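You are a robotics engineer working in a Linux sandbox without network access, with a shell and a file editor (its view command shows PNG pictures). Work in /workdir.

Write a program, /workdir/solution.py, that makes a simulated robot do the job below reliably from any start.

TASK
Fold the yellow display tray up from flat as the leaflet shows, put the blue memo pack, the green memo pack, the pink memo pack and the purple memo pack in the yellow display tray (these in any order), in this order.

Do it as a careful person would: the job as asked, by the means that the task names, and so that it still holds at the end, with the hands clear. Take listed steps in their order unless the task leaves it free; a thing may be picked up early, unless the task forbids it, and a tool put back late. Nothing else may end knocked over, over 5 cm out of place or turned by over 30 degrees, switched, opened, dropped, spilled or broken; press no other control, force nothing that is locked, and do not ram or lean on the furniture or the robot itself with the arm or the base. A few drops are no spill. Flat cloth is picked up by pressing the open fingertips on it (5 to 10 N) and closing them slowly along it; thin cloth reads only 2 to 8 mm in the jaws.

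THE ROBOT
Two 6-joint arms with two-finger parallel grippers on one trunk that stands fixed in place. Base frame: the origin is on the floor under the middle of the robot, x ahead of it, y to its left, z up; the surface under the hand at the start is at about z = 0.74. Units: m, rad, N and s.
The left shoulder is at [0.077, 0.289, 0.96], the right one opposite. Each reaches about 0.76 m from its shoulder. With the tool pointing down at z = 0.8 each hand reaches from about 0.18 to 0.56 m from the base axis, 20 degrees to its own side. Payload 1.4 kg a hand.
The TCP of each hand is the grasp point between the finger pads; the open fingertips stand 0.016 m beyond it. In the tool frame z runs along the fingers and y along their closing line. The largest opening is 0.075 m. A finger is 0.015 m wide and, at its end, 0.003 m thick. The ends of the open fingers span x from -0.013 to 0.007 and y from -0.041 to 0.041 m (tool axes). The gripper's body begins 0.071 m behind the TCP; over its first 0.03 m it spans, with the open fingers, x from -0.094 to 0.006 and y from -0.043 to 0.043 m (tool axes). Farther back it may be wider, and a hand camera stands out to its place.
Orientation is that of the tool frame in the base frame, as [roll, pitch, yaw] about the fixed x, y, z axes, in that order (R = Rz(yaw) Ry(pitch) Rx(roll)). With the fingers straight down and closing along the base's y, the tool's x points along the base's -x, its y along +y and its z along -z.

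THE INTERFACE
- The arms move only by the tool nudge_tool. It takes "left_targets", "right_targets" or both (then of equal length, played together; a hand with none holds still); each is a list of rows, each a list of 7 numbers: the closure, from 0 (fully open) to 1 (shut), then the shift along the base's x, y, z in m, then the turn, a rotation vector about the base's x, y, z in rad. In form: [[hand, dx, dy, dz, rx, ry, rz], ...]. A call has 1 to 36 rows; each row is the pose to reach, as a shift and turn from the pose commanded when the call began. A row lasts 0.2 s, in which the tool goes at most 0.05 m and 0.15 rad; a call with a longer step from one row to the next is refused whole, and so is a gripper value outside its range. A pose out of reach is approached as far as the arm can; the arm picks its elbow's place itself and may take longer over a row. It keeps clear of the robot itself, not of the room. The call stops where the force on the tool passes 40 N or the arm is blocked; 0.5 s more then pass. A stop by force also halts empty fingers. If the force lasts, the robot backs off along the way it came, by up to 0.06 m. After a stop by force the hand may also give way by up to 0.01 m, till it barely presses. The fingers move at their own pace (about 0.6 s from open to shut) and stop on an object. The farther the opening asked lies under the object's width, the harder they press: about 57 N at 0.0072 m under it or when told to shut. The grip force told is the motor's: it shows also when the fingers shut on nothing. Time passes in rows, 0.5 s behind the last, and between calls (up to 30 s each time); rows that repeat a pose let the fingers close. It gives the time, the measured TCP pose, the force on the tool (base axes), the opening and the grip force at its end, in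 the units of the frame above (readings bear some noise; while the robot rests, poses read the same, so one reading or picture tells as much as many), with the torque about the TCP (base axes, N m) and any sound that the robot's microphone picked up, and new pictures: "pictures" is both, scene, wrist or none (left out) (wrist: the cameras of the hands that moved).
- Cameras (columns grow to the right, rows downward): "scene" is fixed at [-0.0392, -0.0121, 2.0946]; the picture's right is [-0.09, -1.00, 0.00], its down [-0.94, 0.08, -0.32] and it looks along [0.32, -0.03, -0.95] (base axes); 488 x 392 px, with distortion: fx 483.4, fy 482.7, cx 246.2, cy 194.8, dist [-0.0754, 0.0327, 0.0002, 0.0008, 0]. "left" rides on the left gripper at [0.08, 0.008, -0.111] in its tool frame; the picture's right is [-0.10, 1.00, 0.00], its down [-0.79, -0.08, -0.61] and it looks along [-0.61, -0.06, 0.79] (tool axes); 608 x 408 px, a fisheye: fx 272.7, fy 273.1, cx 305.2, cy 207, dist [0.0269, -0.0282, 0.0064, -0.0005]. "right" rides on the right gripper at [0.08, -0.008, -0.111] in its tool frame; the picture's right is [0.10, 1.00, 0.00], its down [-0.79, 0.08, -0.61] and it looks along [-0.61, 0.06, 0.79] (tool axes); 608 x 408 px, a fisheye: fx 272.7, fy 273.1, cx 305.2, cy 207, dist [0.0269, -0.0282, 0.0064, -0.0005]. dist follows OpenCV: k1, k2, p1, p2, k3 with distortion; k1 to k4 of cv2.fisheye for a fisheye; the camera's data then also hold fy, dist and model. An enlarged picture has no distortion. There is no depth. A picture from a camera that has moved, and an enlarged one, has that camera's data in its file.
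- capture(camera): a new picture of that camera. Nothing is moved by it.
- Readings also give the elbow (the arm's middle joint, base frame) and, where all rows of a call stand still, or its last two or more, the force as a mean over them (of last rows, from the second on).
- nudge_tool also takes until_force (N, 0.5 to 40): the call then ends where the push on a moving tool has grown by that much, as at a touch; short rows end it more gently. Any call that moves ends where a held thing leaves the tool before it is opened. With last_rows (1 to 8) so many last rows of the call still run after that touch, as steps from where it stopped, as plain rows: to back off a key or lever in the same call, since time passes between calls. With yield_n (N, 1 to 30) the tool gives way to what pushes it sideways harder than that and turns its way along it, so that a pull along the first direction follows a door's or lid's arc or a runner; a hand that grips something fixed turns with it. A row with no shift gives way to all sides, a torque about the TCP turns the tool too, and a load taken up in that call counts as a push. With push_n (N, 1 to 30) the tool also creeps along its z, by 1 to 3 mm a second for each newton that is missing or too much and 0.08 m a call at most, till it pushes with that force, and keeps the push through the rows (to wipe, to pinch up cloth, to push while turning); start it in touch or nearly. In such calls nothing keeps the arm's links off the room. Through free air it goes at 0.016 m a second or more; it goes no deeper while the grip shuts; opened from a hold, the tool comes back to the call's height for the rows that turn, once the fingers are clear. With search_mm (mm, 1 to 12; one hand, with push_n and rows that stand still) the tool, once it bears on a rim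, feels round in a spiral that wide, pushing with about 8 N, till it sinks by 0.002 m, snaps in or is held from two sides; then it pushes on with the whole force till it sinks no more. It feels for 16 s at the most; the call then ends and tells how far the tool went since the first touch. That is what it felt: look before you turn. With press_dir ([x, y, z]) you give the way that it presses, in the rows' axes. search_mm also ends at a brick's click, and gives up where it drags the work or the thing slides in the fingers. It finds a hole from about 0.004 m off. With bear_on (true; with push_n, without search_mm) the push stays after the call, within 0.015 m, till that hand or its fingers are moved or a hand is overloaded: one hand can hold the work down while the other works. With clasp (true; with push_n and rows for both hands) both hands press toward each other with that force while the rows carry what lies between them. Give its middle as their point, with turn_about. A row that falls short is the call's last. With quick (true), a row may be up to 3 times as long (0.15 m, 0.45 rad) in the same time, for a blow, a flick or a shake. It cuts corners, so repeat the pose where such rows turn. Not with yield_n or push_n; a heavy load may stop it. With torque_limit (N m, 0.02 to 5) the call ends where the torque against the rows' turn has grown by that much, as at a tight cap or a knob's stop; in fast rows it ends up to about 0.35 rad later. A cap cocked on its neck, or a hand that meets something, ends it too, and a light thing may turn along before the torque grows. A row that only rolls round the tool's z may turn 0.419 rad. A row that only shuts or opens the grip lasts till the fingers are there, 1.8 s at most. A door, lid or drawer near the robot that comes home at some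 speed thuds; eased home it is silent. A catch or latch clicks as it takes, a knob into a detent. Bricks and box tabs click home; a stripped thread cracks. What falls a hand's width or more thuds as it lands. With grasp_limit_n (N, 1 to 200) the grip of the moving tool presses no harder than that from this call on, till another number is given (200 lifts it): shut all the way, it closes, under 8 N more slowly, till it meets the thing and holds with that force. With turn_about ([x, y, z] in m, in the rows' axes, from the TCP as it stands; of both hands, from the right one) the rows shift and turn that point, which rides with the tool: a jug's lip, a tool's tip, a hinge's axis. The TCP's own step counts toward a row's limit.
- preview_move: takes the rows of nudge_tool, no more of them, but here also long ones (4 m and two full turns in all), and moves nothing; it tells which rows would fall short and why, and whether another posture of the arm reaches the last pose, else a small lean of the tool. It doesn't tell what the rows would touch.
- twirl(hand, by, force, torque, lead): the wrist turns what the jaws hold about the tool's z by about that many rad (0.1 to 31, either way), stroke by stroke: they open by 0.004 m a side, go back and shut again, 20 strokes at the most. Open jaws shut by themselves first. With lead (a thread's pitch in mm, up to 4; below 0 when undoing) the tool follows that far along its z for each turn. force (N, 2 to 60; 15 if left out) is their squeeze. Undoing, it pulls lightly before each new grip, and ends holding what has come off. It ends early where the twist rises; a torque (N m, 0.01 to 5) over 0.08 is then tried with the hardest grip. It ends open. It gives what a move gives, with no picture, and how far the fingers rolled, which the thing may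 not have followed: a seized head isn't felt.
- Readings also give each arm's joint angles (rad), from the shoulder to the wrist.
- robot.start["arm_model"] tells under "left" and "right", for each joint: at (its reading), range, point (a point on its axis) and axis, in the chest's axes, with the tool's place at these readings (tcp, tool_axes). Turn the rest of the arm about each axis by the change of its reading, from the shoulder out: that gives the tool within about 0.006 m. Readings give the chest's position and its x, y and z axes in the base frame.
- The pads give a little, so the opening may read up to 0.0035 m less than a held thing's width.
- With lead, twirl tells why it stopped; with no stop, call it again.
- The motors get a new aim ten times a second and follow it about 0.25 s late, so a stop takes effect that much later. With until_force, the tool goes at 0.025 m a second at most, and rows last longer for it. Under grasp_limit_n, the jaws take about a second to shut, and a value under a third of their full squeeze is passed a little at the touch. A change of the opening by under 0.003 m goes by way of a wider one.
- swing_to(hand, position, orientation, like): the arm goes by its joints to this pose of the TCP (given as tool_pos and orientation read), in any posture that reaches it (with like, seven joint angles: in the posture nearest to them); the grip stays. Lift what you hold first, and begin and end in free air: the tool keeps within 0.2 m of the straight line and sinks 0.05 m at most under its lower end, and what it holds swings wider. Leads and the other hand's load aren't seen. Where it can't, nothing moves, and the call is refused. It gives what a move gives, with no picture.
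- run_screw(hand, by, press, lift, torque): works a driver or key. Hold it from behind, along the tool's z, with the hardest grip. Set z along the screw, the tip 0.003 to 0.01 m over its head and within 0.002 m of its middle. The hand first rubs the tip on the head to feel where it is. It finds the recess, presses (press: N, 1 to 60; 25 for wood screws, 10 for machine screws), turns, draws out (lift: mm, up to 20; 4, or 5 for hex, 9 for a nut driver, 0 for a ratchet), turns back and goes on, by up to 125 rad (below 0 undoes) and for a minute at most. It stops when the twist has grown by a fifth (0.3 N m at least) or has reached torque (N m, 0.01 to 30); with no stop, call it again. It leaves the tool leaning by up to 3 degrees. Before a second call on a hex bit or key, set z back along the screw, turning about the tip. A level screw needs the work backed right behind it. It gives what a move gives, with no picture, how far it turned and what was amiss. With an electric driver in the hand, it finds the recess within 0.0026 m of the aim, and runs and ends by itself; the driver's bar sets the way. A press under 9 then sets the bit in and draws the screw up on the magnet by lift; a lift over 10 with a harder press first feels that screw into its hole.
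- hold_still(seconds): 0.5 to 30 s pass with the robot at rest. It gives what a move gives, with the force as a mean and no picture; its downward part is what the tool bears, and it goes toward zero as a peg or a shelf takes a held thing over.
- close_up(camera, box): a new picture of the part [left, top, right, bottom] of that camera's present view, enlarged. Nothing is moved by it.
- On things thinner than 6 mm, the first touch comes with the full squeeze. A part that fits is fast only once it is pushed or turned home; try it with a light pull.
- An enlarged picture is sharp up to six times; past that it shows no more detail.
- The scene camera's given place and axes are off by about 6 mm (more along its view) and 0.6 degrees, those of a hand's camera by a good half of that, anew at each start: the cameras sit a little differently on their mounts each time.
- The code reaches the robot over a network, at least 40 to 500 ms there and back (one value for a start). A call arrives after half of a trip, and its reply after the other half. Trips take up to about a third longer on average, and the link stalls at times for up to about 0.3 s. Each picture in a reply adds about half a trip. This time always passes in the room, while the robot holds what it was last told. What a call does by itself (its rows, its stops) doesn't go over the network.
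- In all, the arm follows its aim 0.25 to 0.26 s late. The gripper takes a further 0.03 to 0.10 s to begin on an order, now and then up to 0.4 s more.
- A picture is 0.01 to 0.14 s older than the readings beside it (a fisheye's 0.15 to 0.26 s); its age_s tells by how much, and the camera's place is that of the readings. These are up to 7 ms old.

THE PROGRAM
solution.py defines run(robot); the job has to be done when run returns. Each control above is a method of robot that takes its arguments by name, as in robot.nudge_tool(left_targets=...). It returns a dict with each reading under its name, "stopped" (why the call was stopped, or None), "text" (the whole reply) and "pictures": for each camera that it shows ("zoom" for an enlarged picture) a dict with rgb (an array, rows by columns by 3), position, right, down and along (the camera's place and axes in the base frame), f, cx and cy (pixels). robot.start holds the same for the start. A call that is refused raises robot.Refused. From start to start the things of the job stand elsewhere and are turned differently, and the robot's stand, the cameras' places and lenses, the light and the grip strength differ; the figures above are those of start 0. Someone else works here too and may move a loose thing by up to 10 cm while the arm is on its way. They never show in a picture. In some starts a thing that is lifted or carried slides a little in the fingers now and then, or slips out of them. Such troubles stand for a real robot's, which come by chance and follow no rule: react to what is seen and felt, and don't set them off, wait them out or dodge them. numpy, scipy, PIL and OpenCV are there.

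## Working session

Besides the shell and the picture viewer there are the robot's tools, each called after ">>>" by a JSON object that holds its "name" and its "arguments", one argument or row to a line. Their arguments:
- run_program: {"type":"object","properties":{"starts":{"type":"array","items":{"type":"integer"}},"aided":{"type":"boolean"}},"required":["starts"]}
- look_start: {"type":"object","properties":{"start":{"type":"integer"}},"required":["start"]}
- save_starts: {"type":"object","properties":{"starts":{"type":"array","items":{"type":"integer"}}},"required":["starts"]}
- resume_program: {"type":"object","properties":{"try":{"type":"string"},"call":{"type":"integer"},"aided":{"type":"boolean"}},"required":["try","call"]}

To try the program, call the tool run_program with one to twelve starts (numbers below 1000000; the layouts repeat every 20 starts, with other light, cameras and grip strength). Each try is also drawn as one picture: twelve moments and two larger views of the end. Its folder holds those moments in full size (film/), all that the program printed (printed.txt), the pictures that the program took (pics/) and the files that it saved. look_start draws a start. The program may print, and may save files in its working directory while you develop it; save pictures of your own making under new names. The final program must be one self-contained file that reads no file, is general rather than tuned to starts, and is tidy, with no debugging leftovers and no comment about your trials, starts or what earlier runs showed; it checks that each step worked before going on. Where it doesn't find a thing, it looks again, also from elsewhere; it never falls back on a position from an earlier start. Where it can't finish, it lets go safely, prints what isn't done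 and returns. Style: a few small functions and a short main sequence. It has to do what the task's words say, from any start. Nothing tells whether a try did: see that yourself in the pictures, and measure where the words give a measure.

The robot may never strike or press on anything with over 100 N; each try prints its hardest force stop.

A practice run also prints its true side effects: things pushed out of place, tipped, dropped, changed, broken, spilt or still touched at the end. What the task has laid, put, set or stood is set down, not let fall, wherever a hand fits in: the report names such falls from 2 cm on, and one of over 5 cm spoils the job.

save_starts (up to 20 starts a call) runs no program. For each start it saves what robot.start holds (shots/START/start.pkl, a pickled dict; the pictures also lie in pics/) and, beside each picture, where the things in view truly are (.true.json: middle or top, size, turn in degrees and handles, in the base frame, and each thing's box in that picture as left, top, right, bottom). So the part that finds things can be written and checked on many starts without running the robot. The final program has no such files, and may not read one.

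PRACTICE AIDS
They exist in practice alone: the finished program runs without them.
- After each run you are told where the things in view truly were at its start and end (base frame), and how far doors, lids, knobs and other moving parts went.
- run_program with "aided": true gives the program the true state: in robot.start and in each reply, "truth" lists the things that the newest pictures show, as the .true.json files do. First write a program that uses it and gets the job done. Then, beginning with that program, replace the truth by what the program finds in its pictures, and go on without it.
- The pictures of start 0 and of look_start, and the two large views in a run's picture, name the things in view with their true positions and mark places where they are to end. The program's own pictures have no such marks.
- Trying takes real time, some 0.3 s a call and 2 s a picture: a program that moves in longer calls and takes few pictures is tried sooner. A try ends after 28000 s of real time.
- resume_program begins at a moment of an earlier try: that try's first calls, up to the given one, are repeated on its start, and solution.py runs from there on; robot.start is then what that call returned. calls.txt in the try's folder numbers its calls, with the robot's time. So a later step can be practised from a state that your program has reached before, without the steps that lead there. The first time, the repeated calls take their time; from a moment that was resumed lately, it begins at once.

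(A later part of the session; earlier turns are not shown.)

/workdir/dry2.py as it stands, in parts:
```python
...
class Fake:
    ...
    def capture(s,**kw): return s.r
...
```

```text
truly, at the end (base frame, m): yellow display tray middle [0.357, 0.005, 0.741], turned -92.0 degrees; blue memo pack middle [0.4, 0.057, 0.757], turned -2.0 degrees; yellow display tray inside top [0.361, 0.005, 0.743], turned -92.0 degrees; green memo pack middle [0.32, 0.062, 0.757], turned 178.0 degrees; pink memo pack middle [0.315, -0.045, 0.757], turned -2.0 degrees; purple memo pack middle [0.398, -0.05, 0.757], turned -1.0 degrees; yellow display tray left wall top middle [0.36, 0.12, 0.79], turned to 89.2 degrees (shut 90.0, open 0.0); yellow display tray left back ear middle [0.415, 0.118, 0.766], turned to 89.7 degrees (shut 90.0, open 0.0); yellow display tray left outer wall middle [0.36, 0.123, 0.766], turned to 89.4 degrees (shut 90.0, open 0.0); yellow display tray right wall top middle [0.353, -0.11, 0.789], turned to 94.8 degrees (shut 90.0, open 0.0); yellow display tray left inner wall middle [0.36, 0.116, 0.766], turned to 90.0 degrees (shut 90.0, open 0.0); yellow display tray left front ear middle [0.305, 0.122, 0.767], turned to 89.7 degrees (shut 90.0, open 0.0); yellow display tray right back ear middle [0.408, -0.112, 0.766], turned to 89.7 degrees (shut 90.0, open 0.0); yellow display tray right outer wall middle [0.353, -0.114, 0.766], turned to 89.4 degrees (shut 90.0, open 0.0); yellow display tray right inner wall middle [0.353, -0.106, 0.765], turned to 84.3 degrees (shut 90.0, open 0.0); yellow display tray right front ear middle [0.297, -0.108, 0.767], turned to 89.7 degrees (shut 90.0, open 0.0)
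truly, parts that move: yellow display tray left outer wall turns from 90 (shut) to 0 (open) degrees: 0 at the start, 0 to 90.8 on the way, 89.4 at the end; yellow display tray left wall top turns from 90 (shut) to 0 (open) degrees: 0 at the start, -0.1 to 99.6 on the way, 89.2 at the end; yellow display tray left inner wall turns from 90 (shut) to 0 (open) degrees: 0 at the start, 0 to 110.2 on the way, 90 at the end; yellow display tray left front ear turns from 90 (shut) to 0 (open) degrees: 0 at the start, -7.4 to 143.5 on the way, 89.7 at the end; yellow display tray left back ear turns from 90 (shut) to 0 (open) degrees: 0 at the start, -0.2 to 150.4 on the way, 89.7 at the end; yellow display tray front wall turns from 90 (shut) to 0 (open) degrees: 0 at the start, 0 to 135.1 on the way, 86 at the end; yellow display tray back wall turns from 90 (shut) to 0 (open) degrees: 0 at the start, 0 to 93.3 on the way, 87.8 at the end; yellow display tray right front ear turns from 90 (shut) to 0 (open) degrees: 0 at the start, -7.4 to 152.3 on the way, 89.7 at the end

start 312: the program ran to its end; ended at 997 s after 381 calls; force stops 1, the hardest at 40 N; side effects: none; picture: runs/076_start312/film.png
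truly, at the start (base frame, m): yellow display tray middle [0.377, -0.125, 0.741], turned 91.0 degrees; blue memo pack middle [0.451, 0.154, 0.754], turned 177.0 degrees; yellow display tray inside top [0.373, -0.125, 0.743], turned 91.0 degrees; green memo pack middle [0.287, 0.349, 0.754], turned 168.0 degrees; pink memo pack middle [0.269, -0.498, 0.754], turned -90.0 degrees; purple memo pack middle [0.417, -0.501, 0.754], turned -149.0 degrees; yellow display tray left inner wall middle [0.382, -0.321, 0.741], turned to 0.0 degrees (shut 90.0, open 0.0); yellow display tray right back ear middle [0.252, 0.032, 0.741], turned to 0.0 degrees (shut 90.0, open 0.0); yellow display tray left wall top middle [0.381, -0.294, 0.741], turned to 0.0 degrees (shut 90.0, open 0.0); yellow display tray left outer wall middle [0.381, -0.267, 0.741], turned to 0.0 degrees (shut 90.0, open 0.0); yellow display tray right outer wall middle [0.374, 0.018, 0.741], turned to 0.0 degrees (shut 90.0, open 0.0); yellow display tray right wall top middle [0.373, 0.045, 0.741], turned to 0.0 degrees (shut 90.0, open 0.0); yellow display tray right inner wall middle [0.373, 0.072, 0.741], turned to 0.0 degrees (shut 90.0, open 0.0); yellow display tray left back ear middle [0.259, -0.287, 0.741], turned to 0.0 degrees (shut 90.0, open 0.0); yellow display tray left front ear middle [0.503, -0.281, 0.741], turned to 0.0 degrees (shut 90.0, open 0.0); yellow display tray back wall middle [0.254, -0.127, 0.741], turned to 0.0 degrees (shut 90.0, open 0.0)
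truly, at the end (base frame, m): yellow display tray middle [0.383, 0.009, 0.741], turned 90.0 degrees; blue memo pack middle [0.428, 0.058, 0.757], turned -180.0 degrees; yellow display tray inside top [0.379, 0.009, 0.743], turned 90.0 degrees; green memo pack middle [0.345, 0.066, 0.757], turned 0.0 degrees; pink memo pack middle [0.341, -0.045, 0.757], turned 1.0 degrees; purple memo pack middle [0.425, -0.047, 0.757], turned 0.0 degrees; yellow display tray right wall top middle [0.383, 0.124, 0.789], turned to 94.7 degrees (shut 90.0, open 0.0); yellow display tray right outer wall middle [0.383, 0.128, 0.766], turned to 89.4 degrees (shut 90.0, open 0.0); yellow display tray right front ear middle [0.438, 0.124, 0.766], turned to 89.7 degrees (shut 90.0, open 0.0); yellow display tray left wall top middle [0.383, -0.106, 0.789], turned to 91.5 degrees (shut 90.0, open 0.0); yellow display tray right inner wall middle [0.383, 0.12, 0.765], turned to 84.5 degrees (shut 90.0, open 0.0); yellow display tray right back ear middle [0.327, 0.124, 0.767], turned to 89.7 degrees (shut 90.0, open 0.0); yellow display tray left outer wall middle [0.383, -0.11, 0.766], turned to 89.4 degrees (shut 90.0, open 0.0); yellow display tray left front ear middle [0.438, -0.106, 0.766], turned to 89.7 degrees (shut 90.0, open 0.0); yellow display tray left inner wall middle [0.383, -0.102, 0.766], turned to 87.6 degrees (shut 90.0, open 0.0); yellow display tray left back ear middle [0.328, -0.106, 0.767], turned to 89.7 degrees (shut 90.0, open 0.0)
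truly, parts that move: yellow display tray left inner wall turns from 90 (shut) to 0 (open) degrees: 0 at the start, 0 to 109.1 on the way, 87.6 at the end; yellow display tray right back ear turns from 90 (shut) to 0 (open) degrees: 0 at the start, -8.6 to 147.8 on the way, 89.7 at the end; yellow display tray left wall top turns from 90 (shut) to 0 (open) degrees: 0 at the start, -0.4 to 98.9 on the way, 91.5 at the end; yellow display tray left outer wall turns from 90 (shut) to 0 (open) degrees: 0 at the start, 0 to 91.1 on the way, 89.4 at the end; yellow display tray right outer wall turns from 90 (shut) to 0 (open) degrees: 0 at the start, 0 to 90.9 on the way, 89.4 at the end; yellow display tray right wall top turns from 90 (shut) to 0 (open) degrees: 0 at the start, -0.2 to 100 on the way, 94.7 at the end; yellow display tray right inner wall turns from 90 (shut) to 0 (open) degrees: 0 at the start, 0 to 109.3 on the way, 84.5 at the end; yellow display tray left back ear turns from 90 (shut) to 0 (open) degrees: 0 at the start, -8.6 to 149.4 on the way, 89.7 at the end

start 313: the program ran to its end; ended at 1009 s after 379 calls; force stops 2, the hardest at 40 N; side effects: none; picture: runs/076_start313/film.png
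truly, at the start (base frame, m): yellow display tray middle [0.34, -0.095, 0.741], turned -93.0 degrees; blue memo pack middle [0.216, 0.253, 0.754], turned -63.0 degrees; yellow display tray inside top [0.344, -0.095, 0.743], turned -93.0 degrees; green memo pack middle [0.412, 0.216, 0.754], turned 27.0 degrees; pink memo pack middle [0.252, -0.363, 0.754], turned 63.0 degrees; purple memo pack middle [0.506, -0.39, 0.754], turned 173.0 degrees; yellow display tray left front ear middle [0.227, 0.071, 0.741], turned to 0.0 degrees (shut 90.0, open 0.0); yellow display tray left outer wall middle [0.348, 0.047, 0.741], turned to 0.0 degrees (shut 90.0, open 0.0); yellow display tray left wall top middle [0.349, 0.075, 0.741], turned to 0.0 degrees (shut 90.0, open 0.0); yellow display tray left inner wall middle [0.351, 0.101, 0.741], turned to 0.0 degrees (shut 90.0, open 0.0); yellow display tray right wall top middle [0.331, -0.265, 0.741], turned to 0.0 degrees (shut 90.0, open 0.0); yellow display tray right outer wall middle [0.333, -0.237, 0.741], turned to 0.0 degrees (shut 90.0, open 0.0); yellow display tray right inner wall middle [0.33, -0.292, 0.741], turned to 0.0 degrees (shut 90.0, open 0.0); yellow display tray right front ear middle [0.21, -0.248, 0.741], turned to 0.0 degrees (shut 90.0, open 0.0); yellow display tray front wall middle [0.217, -0.088, 0.741], turned to 0.0 degrees (shut 90.0, open 0.0); yellow display tray right back ear middle [0.453, -0.261, 0.741], turned to 0.0 degrees (shut 90.0, open 0.0)
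truly, at the end (base frame, m): yellow display tray middle [0.349, 0.002, 0.741], turned -89.0 degrees; blue memo pack middle [0.389, 0.059, 0.757], turned -179.0 degrees; yellow display tray inside top [0.353, 0.002, 0.743], turned -89.0 degrees; green memo pack middle [0.306, 0.061, 0.757], turned 2.0 degrees; pink memo pack middle [0.39, -0.053, 0.757], turned -177.0 degrees; purple memo pack middle [0.309, -0.049, 0.757], turned -179.0 degrees; yellow display tray left wall top middle [0.347, 0.117, 0.789], turned to 94.8 degrees (shut 90.0, open 0.0); yellow display tray left back ear middle [0.402, 0.118, 0.766], turned to 89.7 degrees (shut 90.0, open 0.0); yellow display tray right wall top middle [0.352, -0.113, 0.789], turned to 93.3 degrees (shut 90.0, open 0.0); yellow display tray left outer wall middle [0.347, 0.12, 0.766], turned to 89.4 degrees (shut 90.0, open 0.0); yellow display tray left inner wall middle [0.347, 0.113, 0.765], turned to 84.4 degrees (shut 90.0, open 0.0); yellow display tray right outer wall middle [0.352, -0.117, 0.766], turned to 89.4 degrees (shut 90.0, open 0.0); yellow display tray right back ear middle [0.407, -0.112, 0.766], turned to 89.7 degrees (shut 90.0, open 0.0); yellow display tray left front ear middle [0.291, 0.116, 0.767], turned to 89.7 degrees (shut 90.0, open 0.0); yellow display tray right inner wall middle [0.352, -0.109, 0.766], turned to 85.8 degrees (shut 90.0, open 0.0); yellow display tray right front ear middle [0.296, -0.114, 0.767], turned to 89.7 degrees (shut 90.0, open 0.0)
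truly, parts that move: yellow display tray left front ear turns from 90 (shut) to 0 (open) degrees: 0 at the start, -10.5 to 146.5 on the way, 89.7 at the end; yellow display tray left outer wall turns from 90 (shut) to 0 (open) degrees: 0 at the start, 0 to 91 on the way, 89.4 at the end; yellow display tray left wall top turns from 90 (shut) to 0 (open) degrees: 0 at the start, -0.1 to 99.5 on the way, 94.8 at the end; yellow display tray left inner wall turns from 90 (shut) to 0 (open) degrees: 0 at the start, 0 to 108.2 on the way, 84.4 at the end; yellow display tray right wall top turns from 90 (shut) to 0 (open) degrees: 0 at the start, -0.4 to 99 on the way, 93.3 at the end; yellow display tray right outer wall turns from 90 (shut) to 0 (open) degrees: 0 at the start, 0 to 91.1 on the way, 89.4 at the end; yellow display tray right inner wall turns from 90 (shut) to 0 (open) degrees: 0 at the start, 0 to 110.3 on the way, 85.8 at the end; yellow display tray right front ear turns from 90 (shut) to 0 (open) degrees: 0 at the start, -10.5 to 144.4 on the way, 89.7 at the end

start 314: the program ran to its end; ended at 977 s after 388 calls; force stops 1, the hardest at 40 N; side effects: none; picture: runs/076_start314/film.png
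truly, at the start (base frame, m): yellow display tray middle [0.366, -0.047, 0.741], turned -86.0 degrees; blue memo pack middle [0.229, 0.263, 0.754], turned 170.0 degrees; yellow display tray inside top [0.37, -0.046, 0.743], turned -86.0 degrees; green memo pack middle [0.359, 0.269, 0.754], turned -1.0 degrees; pink memo pack middle [0.38, -0.482, 0.754], turned -112.0 degrees; purple memo pack middle [0.214, -0.38, 0.754], turned 129.0 degrees; yellow display tray left outer wall middle [0.356, 0.096, 0.741], turned to 0.0 degrees (shut 90.0, open 0.0); yellow display tray left wall top middle [0.354, 0.123, 0.741], turned to 0.0 degrees (shut 90.0, open 0.0); yellow display tray left inner wall middle [0.352, 0.15, 0.741], turned to 0.0 degrees (shut 90.0, open 0.0); yellow display tray left front ear middle [0.233, 0.105, 0.741], turned to 0.0 degrees (shut 90.0, open 0.0); yellow display tray front wall middle [0.243, -0.055, 0.741], turned to 0.0 degrees (shut 90.0, open 0.0); yellow display tray left back ear middle [0.476, 0.121, 0.741], turned to 0.0 degrees (shut 90.0, open 0.0); yellow display tray right front ear middle [0.255, -0.214, 0.741], turned to 0.0 degrees (shut 90.0, open 0.0); yellow display tray back wall middle [0.488, -0.038, 0.741], turned to 0.0 degrees (shut 90.0, open 0.0); yellow display tray right outer wall middle [0.375, -0.189, 0.741], turned to 0.0 degrees (shut 90.0, open 0.0); yellow display tray right wall top middle [0.377, -0.216, 0.741], turned to 0.0 degrees (shut 90.0, open 0.0)
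truly, at the end (base frame, m): yellow display tray middle [0.357, 0.009, 0.741], turned -89.0 degrees; blue memo pack middle [0.396, 0.067, 0.757], turned 0.0 degrees; yellow display tray inside top [0.361, 0.01, 0.743], turned -89.0 degrees; green memo pack middle [0.315, 0.065, 0.757], turned 180.0 degrees; pink memo pack middle [0.396, -0.042, 0.757], turned 1.0 degrees; purple memo pack middle [0.316, -0.046, 0.757], turned -179.0 degrees; yellow display tray left wall top middle [0.355, 0.125, 0.789], turned to 94.7 degrees (shut 90.0, open 0.0); yellow display tray right wall top middle [0.358, -0.106, 0.789], turned to 94.9 degrees (shut 90.0, open 0.0); yellow display tray left outer wall middle [0.355, 0.128, 0.766], turned to 89.4 degrees (shut 90.0, open 0.0); yellow display tray left back ear middle [0.41, 0.125, 0.766], turned to 89.7 degrees (shut 90.0, open 0.0); yellow display tray left inner wall middle [0.355, 0.121, 0.765], turned to 84.4 degrees (shut 90.0, open 0.0); yellow display tray left front ear middle [0.299, 0.124, 0.767], turned to 89.7 degrees (shut 90.0, open 0.0); yellow display tray right outer wall middle [0.358, -0.109, 0.766], turned to 89.4 degrees (shut 90.0, open 0.0); yellow display tray right back ear middle [0.413, -0.105, 0.766], turned to 89.7 degrees (shut 90.0, open 0.0); yellow display tray right inner wall middle [0.358, -0.102, 0.765], turned to 84.2 degrees (shut 90.0, open 0.0); yellow display tray right front ear middle [0.302, -0.106, 0.767], turned to 89.7 degrees (shut 90.0, open 0.0)
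truly, parts that move: yellow display tray left outer wall turns from 90 (shut) to 0 (open) degrees: 0 at the start, 0 to 90.9 on the way, 89.4 at the end; yellow display tray left wall top turns from 90 (shut) to 0 (open) degrees: 0 at the start, -0.3 to 99.7 on the way, 94.7 at the end; yellow display tray left inner wall turns from 90 (shut) to 0 (open) degrees: 0 at the start, 0 to 111.2 on the way, 84.4 at the end; yellow display tray left front ear turns from 90 (shut) to 0 (open) degrees: 0 at the start, -9.9 to 147.4 on the way, 89.7 at the end; yellow display tray front wall turns from 90 (shut) to 0 (open) degrees: 0 at the start, 0 to 135.4 on the way, 86 at the end; yellow display tray left back ear turns from 90 (shut) to 0 (open) degrees: 0 at the start, -4 to 146.8 on the way, 89.7 at the end; yellow display tray right front ear turns from 90 (shut) to 0 (open) degrees: 0 at the start, -9.9 to 143 on the way, 89.7 at the end; yellow display tray back wall turns from 90 (shut) to 0 (open) degrees: 0 at the start, 0 to 133.2 on the way, 87.7 at the end

start 315: the program ran to its end; ended at 970 s after 346 calls; force stops 1, the hardest at 40 N; side effects: none; picture: runs/076_start315/film.png
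truly, at the start (base frame, m): yellow display tray middle [0.367, 0.119, 0.741], turned -106.0 degrees; blue memo pack middle [0.305, 0.437, 0.754], turned 66.0 degrees; yellow display tray inside top [0.371, 0.118, 0.743], turned -106.0 degrees; green memo pack middle [0.454, 0.394, 0.754], turned 63.0 degrees; pink memo pack middle [0.25, -0.261, 0.754], turned 97.0 degrees; purple memo pack middle [0.524, -0.211, 0.754], turned 27.0 degrees; yellow display tray right wall top middle [0.319, -0.044, 0.741], turned to 0.0 degrees (shut 90.0, open 0.0); yellow display tray right outer wall middle [0.327, -0.017, 0.741], turned to 0.0 degrees (shut 90.0, open 0.0); yellow display tray right inner wall middle [0.311, -0.069, 0.741], turned to 0.0 degrees (shut 90.0, open 0.0); yellow display tray left front ear middle [0.295, 0.307, 0.741], turned to 0.0 degrees (shut 90.0, open 0.0); yellow display tray right front ear middle [0.205, 0.0, 0.741], turned to 0.0 degrees (shut 90.0, open 0.0); yellow display tray left outer wall middle [0.407, 0.256, 0.741], turned to 0.0 degrees (shut 90.0, open 0.0); yellow display tray left wall top middle [0.414, 0.283, 0.741], turned to 0.0 degrees (shut 90.0, open 0.0); yellow display tray front wall middle [0.248, 0.154, 0.741], turned to 0.0 degrees (shut 90.0, open 0.0); yellow display tray left inner wall middle [0.422, 0.308, 0.741], turned to 0.0 degrees (shut 90.0, open 0.0); yellow display tray right back ear middle [0.439, -0.068, 0.741], turned to 0.0 degrees (shut 90.0, open 0.0)
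truly, at the end (base frame, m): yellow display tray middle [0.36, 0.008, 0.741], turned -90.0 degrees; blue memo pack middle [0.401, 0.06, 0.757], turned 0.0 degrees; yellow display tray inside top [0.364, 0.008, 0.743], turned -90.0 degrees; green memo pack middle [0.32, 0.066, 0.757], turned 0.0 degrees; pink memo pack middle [0.396, -0.044, 0.757], turned 180.0 degrees; purple memo pack middle [0.318, -0.045, 0.757], turned 179.0 degrees; yellow display tray left wall top middle [0.361, 0.123, 0.789], turned to 94.6 degrees (shut 90.0, open 0.0); yellow display tray right wall top middle [0.359, -0.108, 0.789], turned to 94.8 degrees (shut 90.0, open 0.0); yellow display tray left outer wall middle [0.361, 0.126, 0.766], turned to 89.4 degrees (shut 90.0, open 0.0); yellow display tray left back ear middle [0.415, 0.122, 0.765], turned to 89.7 degrees (shut 90.0, open 0.0); yellow display tray left inner wall middle [0.36, 0.119, 0.765], turned to 84.5 degrees (shut 90.0, open 0.0); yellow display tray right outer wall middle [0.359, -0.111, 0.766], turned to 89.4 degrees (shut 90.0, open 0.0); yellow display tray right back ear middle [0.413, -0.108, 0.765], turned to 89.7 degrees (shut 90.0, open 0.0); yellow display tray left front ear middle [0.305, 0.123, 0.767], turned to 89.7 degrees (shut 90.0, open 0.0); yellow display tray right inner wall middle [0.359, -0.104, 0.765], turned to 84.3 degrees (shut 90.0, open 0.0); yellow display tray right front ear middle [0.303, -0.107, 0.767], turned to 89.7 degrees (shut 90.0, open 0.0)
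truly, parts that move: yellow display tray right wall top turns from 90 (shut) to 0 (open) degrees: 0 at the start, -0.2 to 99.3 on the way, 94.8 at the end; yellow display tray right outer wall turns from 90 (shut) to 0 (open) degrees: 0 at the start, -0.6 to 91.1 on the way, 89.4 at the end; yellow display tray right inner wall turns from 90 (shut) to 0 (open) degrees: 0 at the start, 0 to 109.9 on the way, 84.3 at the end; yellow display tray left front ear turns from 90 (shut) to 0 (open) degrees: 0 at the start, -8 to 141.7 on the way, 89.7 at the end; yellow display tray right front ear turns from 90 (shut) to 0 (open) degrees: 0 at the start, -8 to 154.1 on the way, 89.7 at the end; yellow display tray left outer wall turns from 90 (shut) to 0 (open) degrees: 0 at the start, -0.1 to 90.5 on the way, 89.4 at the end; yellow display tray left wall top turns from 90 (shut) to 0 (open) degrees: 0 at the start, -0.2 to 99.6 on the way, 94.6 at the end; yellow display tray front wall turns from 90 (shut) to 0 (open) degrees: 0 at the start, 0 to 135.2 on the way, 86 at the end

start 316: the program ran to its end; ended at 927 s after 366 calls; force stops 2, the hardest at 40 N; side effects: none; picture: runs/076_start316/film.png
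truly, at the start (base frame, m): yellow display tray middle [0.447, 0.047, 0.741], turned -110.0 degrees; blue memo pack middle [0.389, 0.402, 0.754], turned 148.0 degrees; yellow display tray inside top [0.451, 0.045, 0.743], turned -110.0 degrees; green memo pack middle [0.572, 0.364, 0.754], turned 176.0 degrees; pink memo pack middle [0.42, -0.288, 0.754], turned 175.0 degrees; purple memo pack middle [0.598, -0.352, 0.754], turned 61.0 degrees; yellow display tray right front ear middle [0.278, -0.062, 0.741], turned to 0.0 degrees (shut 90.0, open 0.0); yellow display tray left front ear middle [0.387, 0.238, 0.741], turned to 0.0 degrees (shut 90.0, open 0.0); yellow display tray right outer wall middle [0.398, -0.087, 0.741], turned to 0.0 degrees (shut 90.0, open 0.0); yellow display tray right wall top middle [0.389, -0.113, 0.741], turned to 0.0 degrees (shut 90.0, open 0.0); yellow display tray right inner wall middle [0.38, -0.138, 0.741], turned to 0.0 degrees (shut 90.0, open 0.0); yellow display tray front wall middle [0.331, 0.088, 0.741], turned to 0.0 degrees (shut 90.0, open 0.0); yellow display tray left outer wall middle [0.495, 0.181, 0.741], turned to 0.0 degrees (shut 90.0, open 0.0); yellow display tray left wall top middle [0.504, 0.206, 0.741], turned to 0.0 degrees (shut 90.0, open 0.0); yellow display tray left inner wall middle [0.514, 0.232, 0.741], turned to 0.0 degrees (shut 90.0, open 0.0); yellow display tray right back ear middle [0.507, -0.145, 0.741], turned to 0.0 degrees (shut 90.0, open 0.0)
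truly, at the end (base frame, m): yellow display tray middle [0.372, 0.0, 0.741], turned -91.0 degrees; blue memo pack middle [0.414, 0.057, 0.757], turned -1.0 degrees; yellow display tray inside top [0.376, 0.0, 0.743], turned -91.0 degrees; green memo pack middle [0.33, 0.057, 0.757], turned -1.0 degrees; pink memo pack middle [0.416, -0.047, 0.757], turned 180.0 degrees; purple memo pack middle [0.331, -0.055, 0.757], turned 180.0 degrees; yellow display tray left wall top middle [0.374, 0.115, 0.789], turned to 94.5 degrees (shut 90.0, open 0.0); yellow display tray left outer wall middle [0.374, 0.118, 0.766], turned to 89.4 degrees (shut 90.0, open 0.0); yellow display tray left back ear middle [0.428, 0.114, 0.765], turned to 89.7 degrees (shut 90.0, open 0.0); yellow display tray right wall top middle [0.37, -0.116, 0.789], turned to 94.8 degrees (shut 90.0, open 0.0); yellow display tray left inner wall middle [0.374, 0.111, 0.765], turned to 84.6 degrees (shut 90.0, open 0.0); yellow display tray left front ear middle [0.318, 0.116, 0.767], turned to 89.7 degrees (shut 90.0, open 0.0); yellow display tray right outer wall middle [0.37, -0.119, 0.766], turned to 89.4 degrees (shut 90.0, open 0.0); yellow display tray right back ear middle [0.424, -0.116, 0.765], turned to 89.7 degrees (shut 90.0, open 0.0); yellow display tray right inner wall middle [0.37, -0.112, 0.765], turned to 84.3 degrees (shut 90.0, open 0.0); yellow display tray right front ear middle [0.314, -0.115, 0.767], turned to 89.7 degrees (shut 90.0, open 0.0)
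truly, parts that move: yellow display tray right front ear turns from 90 (shut) to 0 (open) degrees: 0 at the start, -8.8 to 150.6 on the way, 89.7 at the end; yellow display tray left front ear turns from 90 (shut) to 0 (open) degrees: 0 at the start, -8.8 to 143 on the way, 89.7 at the end; yellow display tray right outer wall turns from 90 (shut) to 0 (open) degrees: 0 at the start, 0 to 91.5 on the way, 89.4 at the end; yellow display tray right wall top turns from 90 (shut) to 0 (open) degrees: 0 at the start, -0.3 to 99.1 on the way, 94.8 at the end; yellow display tray right inner wall turns from 90 (shut) to 0 (open) degrees: 0 at the start, 0 to 110.4 on the way, 84.3 at the end; yellow display tray front wall turns from 90 (shut) to 0 (open) degrees: 0 at the start, 0 to 135.2 on the way, 86.1 at the end; yellow display tray left outer wall turns from 90 (shut) to 0 (open) degrees: 0 at the start, 0 to 91.1 on the way, 89.4 at the end; yellow display tray left wall top turns from 90 (shut) to 0 (open) degrees: 0 at the start, -0.3 to 99.1 on the way, 94.5 at the end

start 317: the program ran to its end; ended at 1031 s after 365 calls; force stops 2, the hardest at 40 N; side effects: none; picture: runs/076_start317/film.png
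truly, at the start (base frame, m): yellow display tray middle [0.307, -0.121, 0.741], turned -109.0 degrees; blue memo pack middle [0.265, 0.215, 0.754], turned 46.0 degrees; yellow display tray inside top [0.311, -0.123, 0.743], turned -109.0 degrees; green memo pack middle [0.364, 0.192, 0.754], turned 175.0 degrees; pink memo pack middle [0.236, -0.524, 0.754], turned 124.0 degrees; purple memo pack middle [0.466, -0.488, 0.754], turned -78.0 degrees; yellow display tray left front ear middle [0.244, 0.07, 0.741], turned to 0.0 degrees (shut 90.0, open 0.0); yellow display tray left outer wall middle [0.354, 0.013, 0.741], turned to 0.0 degrees (shut 90.0, open 0.0); yellow display tray left wall top middle [0.363, 0.039, 0.741], turned to 0.0 degrees (shut 90.0, open 0.0); yellow display tray front wall middle [0.191, -0.081, 0.741], turned to 0.0 degrees (shut 90.0, open 0.0); yellow display tray left inner wall middle [0.371, 0.065, 0.741], turned to 0.0 degrees (shut 90.0, open 0.0); yellow display tray right inner wall middle [0.243, -0.307, 0.741], turned to 0.0 degrees (shut 90.0, open 0.0); yellow display tray right wall top middle [0.252, -0.282, 0.741], turned to 0.0 degrees (shut 90.0, open 0.0); yellow display tray right outer wall middle [0.26, -0.256, 0.741], turned to 0.0 degrees (shut 90.0, open 0.0); yellow display tray right back ear middle [0.37, -0.312, 0.741], turned to 0.0 degrees (shut 90.0, open 0.0); yellow display tray left back ear middle [0.474, -0.01, 0.741], turned to 0.0 degrees (shut 90.0, open 0.0)
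truly, at the end (base frame, m): yellow display tray middle [0.353, 0.0, 0.741], turned -89.0 degrees; blue memo pack middle [0.393, 0.053, 0.757], turned 1.0 degrees; yellow display tray inside top [0.357, 0.0, 0.743], turned -89.0 degrees; green memo pack middle [0.311, 0.054, 0.757], turned 1.0 degrees; pink memo pack middle [0.311, -0.056, 0.757], turned -178.0 degrees; purple memo pack middle [0.394, -0.055, 0.757], turned 1.0 degrees; yellow display tray left wall top middle [0.35, 0.115, 0.789], turned to 94.7 degrees (shut 90.0, open 0.0); yellow display tray left back ear middle [0.405, 0.117, 0.765], turned to 89.7 degrees (shut 90.0, open 0.0); yellow display tray right wall top middle [0.355, -0.115, 0.789], turned to 94.9 degrees (shut 90.0, open 0.0); yellow display tray left outer wall middle [0.35, 0.119, 0.766], turned to 89.4 degrees (shut 90.0, open 0.0); yellow display tray left inner wall middle [0.35, 0.112, 0.765], turned to 84.4 degrees (shut 90.0, open 0.0); yellow display tray right outer wall middle [0.355, -0.118, 0.766], turned to 89.4 degrees (shut 90.0, open 0.0); yellow display tray right back ear middle [0.41, -0.114, 0.765], turned to 89.7 degrees (shut 90.0, open 0.0); yellow display tray left front ear middle [0.294, 0.114, 0.767], turned to 89.7 degrees (shut 90.0, open 0.0); yellow display tray right inner wall middle [0.355, -0.111, 0.765], turned to 84.3 degrees (shut 90.0, open 0.0); yellow display tray right front ear middle [0.3, -0.116, 0.767], turned to 89.7 degrees (shut 90.0, open 0.0)
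truly, parts that move: yellow display tray left front ear turns from 90 (shut) to 0 (open) degrees: 0 at the start, -4.7 to 150.1 on the way, 89.7 at the end; yellow display tray left outer wall turns from 90 (shut) to 0 (open) degrees: 0 at the start, 0 to 91.7 on the way, 89.4 at the end; yellow display tray left wall top turns from 90 (shut) to 0 (open) degrees: 0 at the start, 0 to 99.7 on the way, 94.7 at the end; yellow display tray front wall turns from 90 (shut) to 0 (open) degrees: 0 at the start, 0 to 132.6 on the way, 86.1 at the end; yellow display tray left inner wall turns from 90 (shut) to 0 (open) degrees: 0 at the start, 0 to 110.3 on the way, 84.4 at the end; yellow display tray right inner wall turns from 90 (shut) to 0 (open) degrees: 0 at the start, -0.1 to 109.4 on the way, 84.3 at the end; yellow display tray right wall top turns from 90 (shut) to 0 (open) degrees: 0 at the start, -0.4 to 99.9 on the way, 94.9 at the end; yellow display tray right outer wall turns from 90 (shut) to 0 (open) degrees: 0 at the start, 0 to 91.6 on the way, 89.4 at the end

start 318: the program ran to its end; ended at 1021 s after 398 calls; force stops 0; side effects: none; picture: runs/076_start318/film.png
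truly, at the start (base frame, m): yellow display tray middle [0.474, -0.104, 0.741], turned -62.0 degrees; blue memo pack middle [0.419, 0.277, 0.754], turned -22.0 degrees; yellow display tray inside top [0.477, -0.102, 0.743], turned -62.0 degrees; green memo pack middle [0.674, 0.278, 0.754], turned 83.0 degrees; pink memo pack middle [0.432, -0.41, 0.754], turned -162.0 degrees; purple memo pack middle [0.586, -0.464, 0.754], turned -151.0 degrees; yellow display tray left front ear middle [0.292, -0.018, 0.741], turned to 0.0 degrees (shut 90.0, open 0.0); yellow display tray left inner wall middle [0.383, 0.071, 0.741], turned to 0.0 degrees (shut 90.0, open 0.0); yellow display tray left wall top middle [0.395, 0.047, 0.741], turned to 0.0 degrees (shut 90.0, open 0.0); yellow display tray front wall middle [0.364, -0.161, 0.741], turned to 0.0 degrees (shut 90.0, open 0.0); yellow display tray left outer wall middle [0.408, 0.023, 0.741], turned to 0.0 degrees (shut 90.0, open 0.0); yellow display tray right front ear middle [0.44, -0.302, 0.741], turned to 0.0 degrees (shut 90.0, open 0.0); yellow display tray left back ear middle [0.508, 0.094, 0.741], turned to 0.0 degrees (shut 90.0, open 0.0); yellow display tray right outer wall middle [0.539, -0.23, 0.741], turned to 0.0 degrees (shut 90.0, open 0.0); yellow display tray right wall top middle [0.552, -0.254, 0.741], turned to 0.0 degrees (shut 90.0, open 0.0); yellow display tray right inner wall middle [0.564, -0.278, 0.741], turned to 0.0 degrees (shut 90.0, open 0.0)
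truly, at the end (base frame, m): yellow display tray middle [0.374, 0.001, 0.741], turned -92.0 degrees; blue memo pack middle [0.417, 0.056, 0.757], turned 179.0 degrees; yellow display tray inside top [0.378, 0.001, 0.743], turned -92.0 degrees; green memo pack middle [0.335, 0.057, 0.757], turned -1.0 degrees; pink memo pack middle [0.411, -0.054, 0.757], turned -1.0 degrees; purple memo pack middle [0.33, -0.053, 0.757], turned -1.0 degrees; yellow display tray left wall top middle [0.378, 0.116, 0.789], turned to 94.5 degrees (shut 90.0, open 0.0); yellow display tray right wall top middle [0.371, -0.114, 0.789], turned to 93.4 degrees (shut 90.0, open 0.0); yellow display tray left outer wall middle [0.378, 0.119, 0.766], turned to 89.4 degrees (shut 90.0, open 0.0); yellow display tray left back ear middle [0.432, 0.114, 0.765], turned to 89.7 degrees (shut 90.0, open 0.0); yellow display tray left inner wall middle [0.378, 0.112, 0.765], turned to 84.6 degrees (shut 90.0, open 0.0); yellow display tray left front ear middle [0.322, 0.117, 0.767], turned to 89.7 degrees (shut 90.0, open 0.0); yellow display tray right outer wall middle [0.371, -0.118, 0.766], turned to 89.4 degrees (shut 90.0, open 0.0); yellow display tray right back ear middle [0.426, -0.116, 0.765], turned to 89.7 degrees (shut 90.0, open 0.0); yellow display tray right inner wall middle [0.371, -0.111, 0.766], turned to 85.7 degrees (shut 90.0, open 0.0); yellow display tray right front ear middle [0.315, -0.113, 0.767], turned to 89.7 degrees (shut 90.0, open 0.0)
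truly, parts that move: yellow display tray left front ear turns from 90 (shut) to 0 (open) degrees: 0 at the start, -10.8 to 142 on the way, 89.7 at the end; yellow display tray left inner wall turns from 90 (shut) to 0 (open) degrees: 0 at the start, 0 to 109.9 on the way, 84.6 at the end; yellow display tray left wall top turns from 90 (shut) to 0 (open) degrees: 0 at the start, -0.1 to 99.9 on the way, 94.5 at the end; yellow display tray front wall turns from 90 (shut) to 0 (open) degrees: 0 at the start, -0.7 to 136.4 on the way, 86 at the end; yellow display tray left outer wall turns from 90 (shut) to 0 (open) degrees: 0 at the start, 0 to 90.8 on the way, 89.4 at the end; yellow display tray right front ear turns from 90 (shut) to 0 (open) degrees: 0 at the start, -10.8 to 150.3 on the way, 89.7 at the end; yellow display tray left back ear turns from 90 (shut) to 0 (open) degrees: 0 at the start, 0 to 153 on the way, 89.7 at the end; yellow display tray right outer wall turns from 90 (shut) to 0 (open) degrees: 0 at the start, -2.3 to 91.3 on the way, 89.4 at the end

start 319: the program ran to its end; ended at 245 s after 99 calls; force stops 1, the hardest at 40 N; side effects: none; picture: runs/076_start319/film.png
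truly, at the start (base frame, m): yellow display tray middle [0.382, -0.085, 0.741], turned -86.0 degrees; blue memo pack middle [0.282, 0.224, 0.754], turned 19.0 degrees; yellow display tray inside top [0.386, -0.085, 0.743], turned -86.0 degrees; green memo pack middle [0.382, 0.372, 0.754], turned 137.0 degrees; pink memo pack middle [0.294, -0.392, 0.754], turned -37.0 degrees; purple memo pack middle [0.451, -0.398, 0.754], turned 109.0 degrees; yellow display tray left front ear middle [0.249, 0.066, 0.741], turned to 0.0 degrees (shut 90.0, open 0.0); yellow display tray left outer wall middle [0.372, 0.057, 0.741], turned to 0.0 degrees (shut 90.0, open 0.0); yellow display tray left wall top middle [0.37, 0.084, 0.741], turned to 0.0 degrees (shut 90.0, open 0.0); yellow display tray left inner wall middle [0.368, 0.111, 0.741], turned to 0.0 degrees (shut 90.0, open 0.0); yellow display tray right outer wall middle [0.392, -0.227, 0.741], turned to 0.0 degrees (shut 90.0, open 0.0); yellow display tray right front ear middle [0.272, -0.253, 0.741], turned to 0.0 degrees (shut 90.0, open 0.0); yellow display tray right wall top middle [0.394, -0.255, 0.741], turned to 0.0 degrees (shut 90.0, open 0.0); yellow display tray right inner wall middle [0.396, -0.282, 0.741], turned to 0.0 degrees (shut 90.0, open 0.0); yellow display tray front wall middle [0.259, -0.094, 0.741], turned to 0.0 degrees (shut 90.0, open 0.0); yellow display tray right back ear middle [0.515, -0.236, 0.741], turned to 0.0 degrees (shut 90.0, open 0.0)
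truly, at the end (base frame, m): yellow display tray middle [0.384, -0.007, 0.741], turned -89.0 degrees; yellow display tray inside top [0.388, -0.007, 0.743], turned -89.0 degrees; green memo pack middle [0.415, 0.396, 0.754], turned 104.0 degrees; pink memo pack middle [0.294, -0.392, 0.754], turned -37.0 degrees; purple memo pack middle [0.451, -0.398, 0.754], turned 109.0 degrees; yellow display tray right front ear middle [0.265, -0.169, 0.743], turned to -0.2 degrees (shut 90.0, open 0.0); yellow display tray left outer wall middle [0.382, 0.135, 0.742], turned to 0.5 degrees (shut 90.0, open 0.0); yellow display tray right inner wall middle [0.388, -0.204, 0.742], turned to 0.3 degrees (shut 90.0, open 0.0); yellow display tray right wall top middle [0.387, -0.177, 0.742], turned to -0.4 degrees (shut 90.0, open 0.0); yellow display tray right outer wall middle [0.387, -0.149, 0.742], turned to 0.1 degrees (shut 90.0, open 0.0); yellow display tray left wall top middle [0.382, 0.163, 0.742], turned to -0.1 degrees (shut 90.0, open 0.0); yellow display tray front wall middle [0.261, -0.009, 0.743], turned to 3.9 degrees (shut 90.0, open 0.0); yellow display tray left front ear middle [0.26, 0.151, 0.743], turned to 0.2 degrees (shut 90.0, open 0.0); yellow display tray left inner wall middle [0.381, 0.19, 0.742], turned to 0.1 degrees (shut 90.0, open 0.0); yellow display tray back wall middle [0.507, -0.005, 0.742], turned to 0.1 degrees (shut 90.0, open 0.0); yellow display tray left back ear middle [0.503, 0.155, 0.742], turned to 0.3 degrees (shut 90.0, open 0.0)
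truly, parts that move: yellow display tray left front ear turns from 90 (shut) to 0 (open) degrees: 0 at the start, 0 to 0.2 on the way, 0.2 at the end; yellow display tray left outer wall turns from 90 (shut) to 0 (open) degrees: 0 at the start, 0 to 0.5 on the way, 0.5 at the end; yellow display tray left wall top turns from 90 (shut) to 0 (open) degrees: 0 at the start, -0.2 to 0 on the way, -0.1 at the end; yellow display tray left inner wall turns from 90 (shut) to 0 (open) degrees: 0 at the start, 0 to 0.1 on the way, 0.1 at the end; yellow display tray right outer wall turns from 90 (shut) to 0 (open) degrees: 0 at the start, 0 to 0.4 on the way, 0.1 at the end; yellow display tray right front ear turns from 90 (shut) to 0 (open) degrees: 0 at the start, -0.2 to 0 on the way, -0.2 at the end; yellow display tray right wall top turns from 90 (shut) to 0 (open) degrees: 0 at the start, -0.4 to 0 on the way, -0.4 at the end; yellow display tray right inner wall turns from 90 (shut) to 0 (open) degrees: 0 at the start, 0 to 0.5 on the way, 0.3 at the end
Not done, nor what comes after it: fold the long walls up (a pose is out of reach)
```

```bash
cd /workdir && awk '{printf "%s ", ($4=="nudge_tool"?$1"@"$2:"c")}' runs/076_start319/calls.txt | cut -c1-1200; ls runs/076_start319/pics | grep png | tail -8 | tr '\n' ' '; ls runs/076_start319/film | tr '\n' ' '
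```

```text
1@5.6 c c 4@13.0 c c 7@20.4 c c 10@27.6 c c 13@32.3 c c 16@38.5 c 18@40.9 c 20@49.6 21@51.3 22@53.9 23@57.5 24@63.3 c c 27@72.1 c c 30@76.2 c c 33@82.0 c c 36@85.9 37@89.8 38@91.5 39@92.9 40@96.9 41@100.8 42@104.2 c c 45@112.7 c c 48@117.3 c c 51@123.6 c 53@127.5 54@132.9 c 56@135.1 c 58@137.9 59@140.5 60@142.7 61@146.4 62@149.2 63@154.2 64@155.8 65@160.5 66@163.6 67@166.4 68@169.0 69@171.6 70@174.0 71@176.4 72@178.9 73@181.3 74@183.7 75@186.2 76@188.6 77@191.0 78@193.4 79@195.9 80@198.3 81@200.7 82@203.2 83@205.6 84@208.0 85@210.5 86@213.0 87@215.4 88@217.8 89@220.2 90@222.7 91@225.1 92@227.5 93@230.1 94@232.5 95@234.9 96@237.3 97@239.8 98@242.2 99@244.7 
058_left.png 061_right.png 062_left.png 064_right.png 065_left.png 068_left.png 072_right.png 074_right.png 00_0s.png 01_20s.png 02_33s.png 03_57s.png 04_72s.png 05_97s.png 06_113s.png 07_140s.png 08_161s.png 09_189s.png 10_213s.png 11_245s.png 
```

View /workdir/runs/076_start319/film.png

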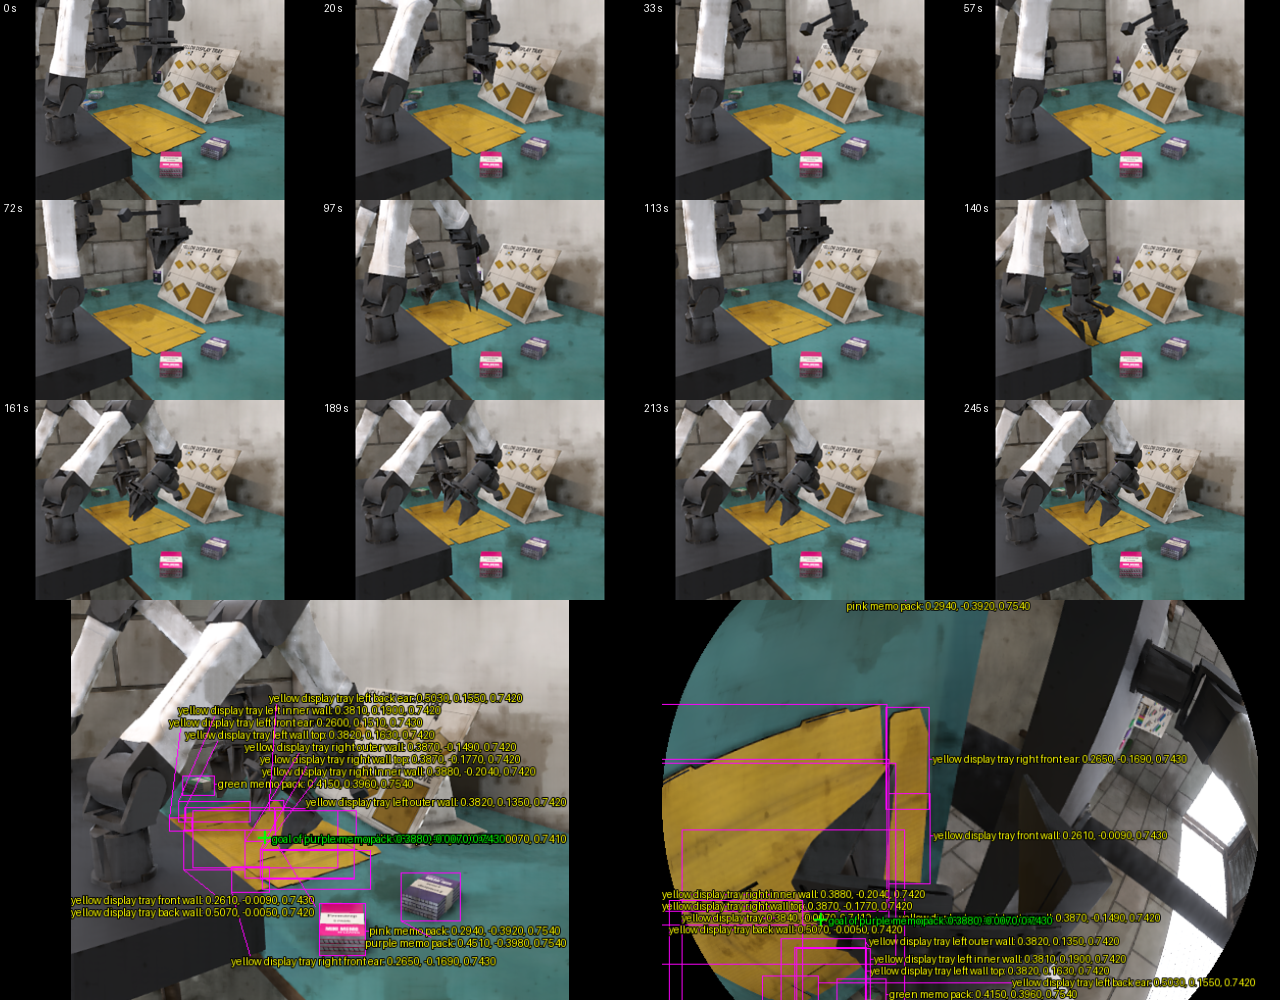

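```bash
cd /workdir && (cat src/*.py; cat <<'E'
import pickle, traceback
def run(robot):
    start=dict(robot.start); start['pictures']={c:robot.capture(camera=c)['pictures'][c] for c in('left','right')}
    pickle.dump(start,open('stuck.pkl','wb'))
    print({k:v for k,v in start.items() if 'joint' in k or 'tool_pos' in k or 'orient' in k})
E
) > solution.py
```

```text
(no output)
```

>>> {"name": "resume_program", "arguments": {
  "try": "076_start319",
  "call": 69
}}

```text
start 319: the program ran to its end; ended at 172 s after 2 calls; force stops 1, the hardest at 40 N; side effects: none; picture: runs/077_start319/film.png
truly, at the start (base frame, m): yellow display tray middle [0.382, -0.085, 0.741], turned -86.0 degrees; blue memo pack middle [0.282, 0.224, 0.754], turned 19.0 degrees; yellow display tray inside top [0.386, -0.085, 0.743], turned -86.0 degrees; green memo pack middle [0.382, 0.372, 0.754], turned 137.0 degrees; pink memo pack middle [0.294, -0.392, 0.754], turned -37.0 degrees; purple memo pack middle [0.451, -0.398, 0.754], turned 109.0 degrees; yellow display tray left front ear middle [0.249, 0.066, 0.741], turned to 0.0 degrees (shut 90.0, open 0.0); yellow display tray left outer wall middle [0.372, 0.057, 0.741], turned to 0.0 degrees (shut 90.0, open 0.0); yellow display tray left wall top middle [0.37, 0.084, 0.741], turned to 0.0 degrees (shut 90.0, open 0.0); yellow display tray left inner wall middle [0.368, 0.111, 0.741], turned to 0.0 degrees (shut 90.0, open 0.0); yellow display tray right outer wall middle [0.392, -0.227, 0.741], turned to 0.0 degrees (shut 90.0, open 0.0); yellow display tray right front ear middle [0.272, -0.253, 0.741], turned to 0.0 degrees (shut 90.0, open 0.0); yellow display tray right wall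 top middle [0.394, -0.255, 0.741], turned to 0.0 degrees (shut 90.0, open 0.0); yellow display tray right inner wall middle [0.396, -0.282, 0.741], turned to 0.0 degrees (shut 90.0, open 0.0); yellow display tray front wall middle [0.259, -0.094, 0.741], turned to 0.0 degrees (shut 90.0, open 0.0); yellow display tray right back ear middle [0.515, -0.236, 0.741], turned to 0.0 degrees (shut 90.0, open 0.0)
truly, at the end (base frame, m): yellow display tray middle [0.384, -0.007, 0.741], turned -89.0 degrees; yellow display tray inside top [0.388, -0.007, 0.743], turned -89.0 degrees; green memo pack middle [0.415, 0.396, 0.754], turned 104.0 degrees; pink memo pack middle [0.294, -0.392, 0.754], turned -37.0 degrees; purple memo pack middle [0.451, -0.398, 0.754], turned 109.0 degrees; yellow display tray right front ear middle [0.265, -0.169, 0.743], turned to -0.2 degrees (shut 90.0, open 0.0); yellow display tray right inner wall middle [0.388, -0.204, 0.742], turned to 0.3 degrees (shut 90.0, open 0.0); yellow display tray left outer wall middle [0.382, 0.135, 0.742], turned to 0.5 degrees (shut 90.0, open 0.0); yellow display tray right wall top middle [0.387, -0.177, 0.742], turned to -0.4 degrees (shut 90.0, open 0.0); yellow display tray right outer wall middle [0.387, -0.149, 0.742], turned to 0.1 degrees (shut 90.0, open 0.0); yellow display tray left wall top middle [0.382, 0.163, 0.742], turned to -0.1 degrees (shut 90.0, open 0.0); yellow display tray front wall middle [0.261, -0.009, 0.743], turned to 3.9 degrees (shut 90.0, open 0.0); yellow display tray left inner wall middle [0.381, 0.19, 0.742], turned to 0.1 degrees (shut 90.0, open 0.0); yellow display tray back wall middle [0.507, -0.005, 0.742], turned to 0.1 degrees (shut 90.0, open 0.0); yellow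 display tray left front ear middle [0.26, 0.151, 0.743], turned to 0.2 degrees (shut 90.0, open 0.0); yellow display tray left back ear middle [0.503, 0.155, 0.742], turned to 0.3 degrees (shut 90.0, open 0.0)
truly, parts that move: yellow display tray left front ear turns from 90 (shut) to 0 (open) degrees: 0 at the start, 0 to 0.2 on the way, 0.2 at the end; yellow display tray left outer wall turns from 90 (shut) to 0 (open) degrees: 0 at the start, 0 to 0.5 on the way, 0.5 at the end; yellow display tray left wall top turns from 90 (shut) to 0 (open) degrees: 0 at the start, -0.2 to 0 on the way, -0.1 at the end; yellow display tray left inner wall turns from 90 (shut) to 0 (open) degrees: 0 at the start, 0 to 0.1 on the way, 0.1 at the end; yellow display tray right outer wall turns from 90 (shut) to 0 (open) degrees: 0 at the start, 0 to 0.4 on the way, 0.1 at the end; yellow display tray right front ear turns from 90 (shut) to 0 (open) degrees: 0 at the start, -0.2 to 0 on the way, -0.2 at the end; yellow display tray right wall top turns from 90 (shut) to 0 (open) degrees: 0 at the start, -0.4 to 0 on the way, -0.4 at the end; yellow display tray right inner wall turns from 90 (shut) to 0 (open) degrees: 0 at the start, 0 to 0.5 on the way, 0.3 at the end
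{'left_tool_pos': [0.3736, 0.049, 0.8341], 'left_orientation': [-2.571, 0.012, 3.119], 'left_joint angles': [0.426, 0.567, 0.0, 1.815, 0.501, 1.056, 0.468], 'right_tool_pos': [0.2906, -0.1965, 0.8251], 'right_orientation': [2.358, 0.133, -1.62], 'right_joint angles': [0.346, 0.805, 0.0, 1.595, 1.463, 1.204, -1.372], "left joints allow a turn about the tool's z of": [2.618, -1.571], "right joints allow a turn about the tool's z of": [3.491, -0.524]}
```

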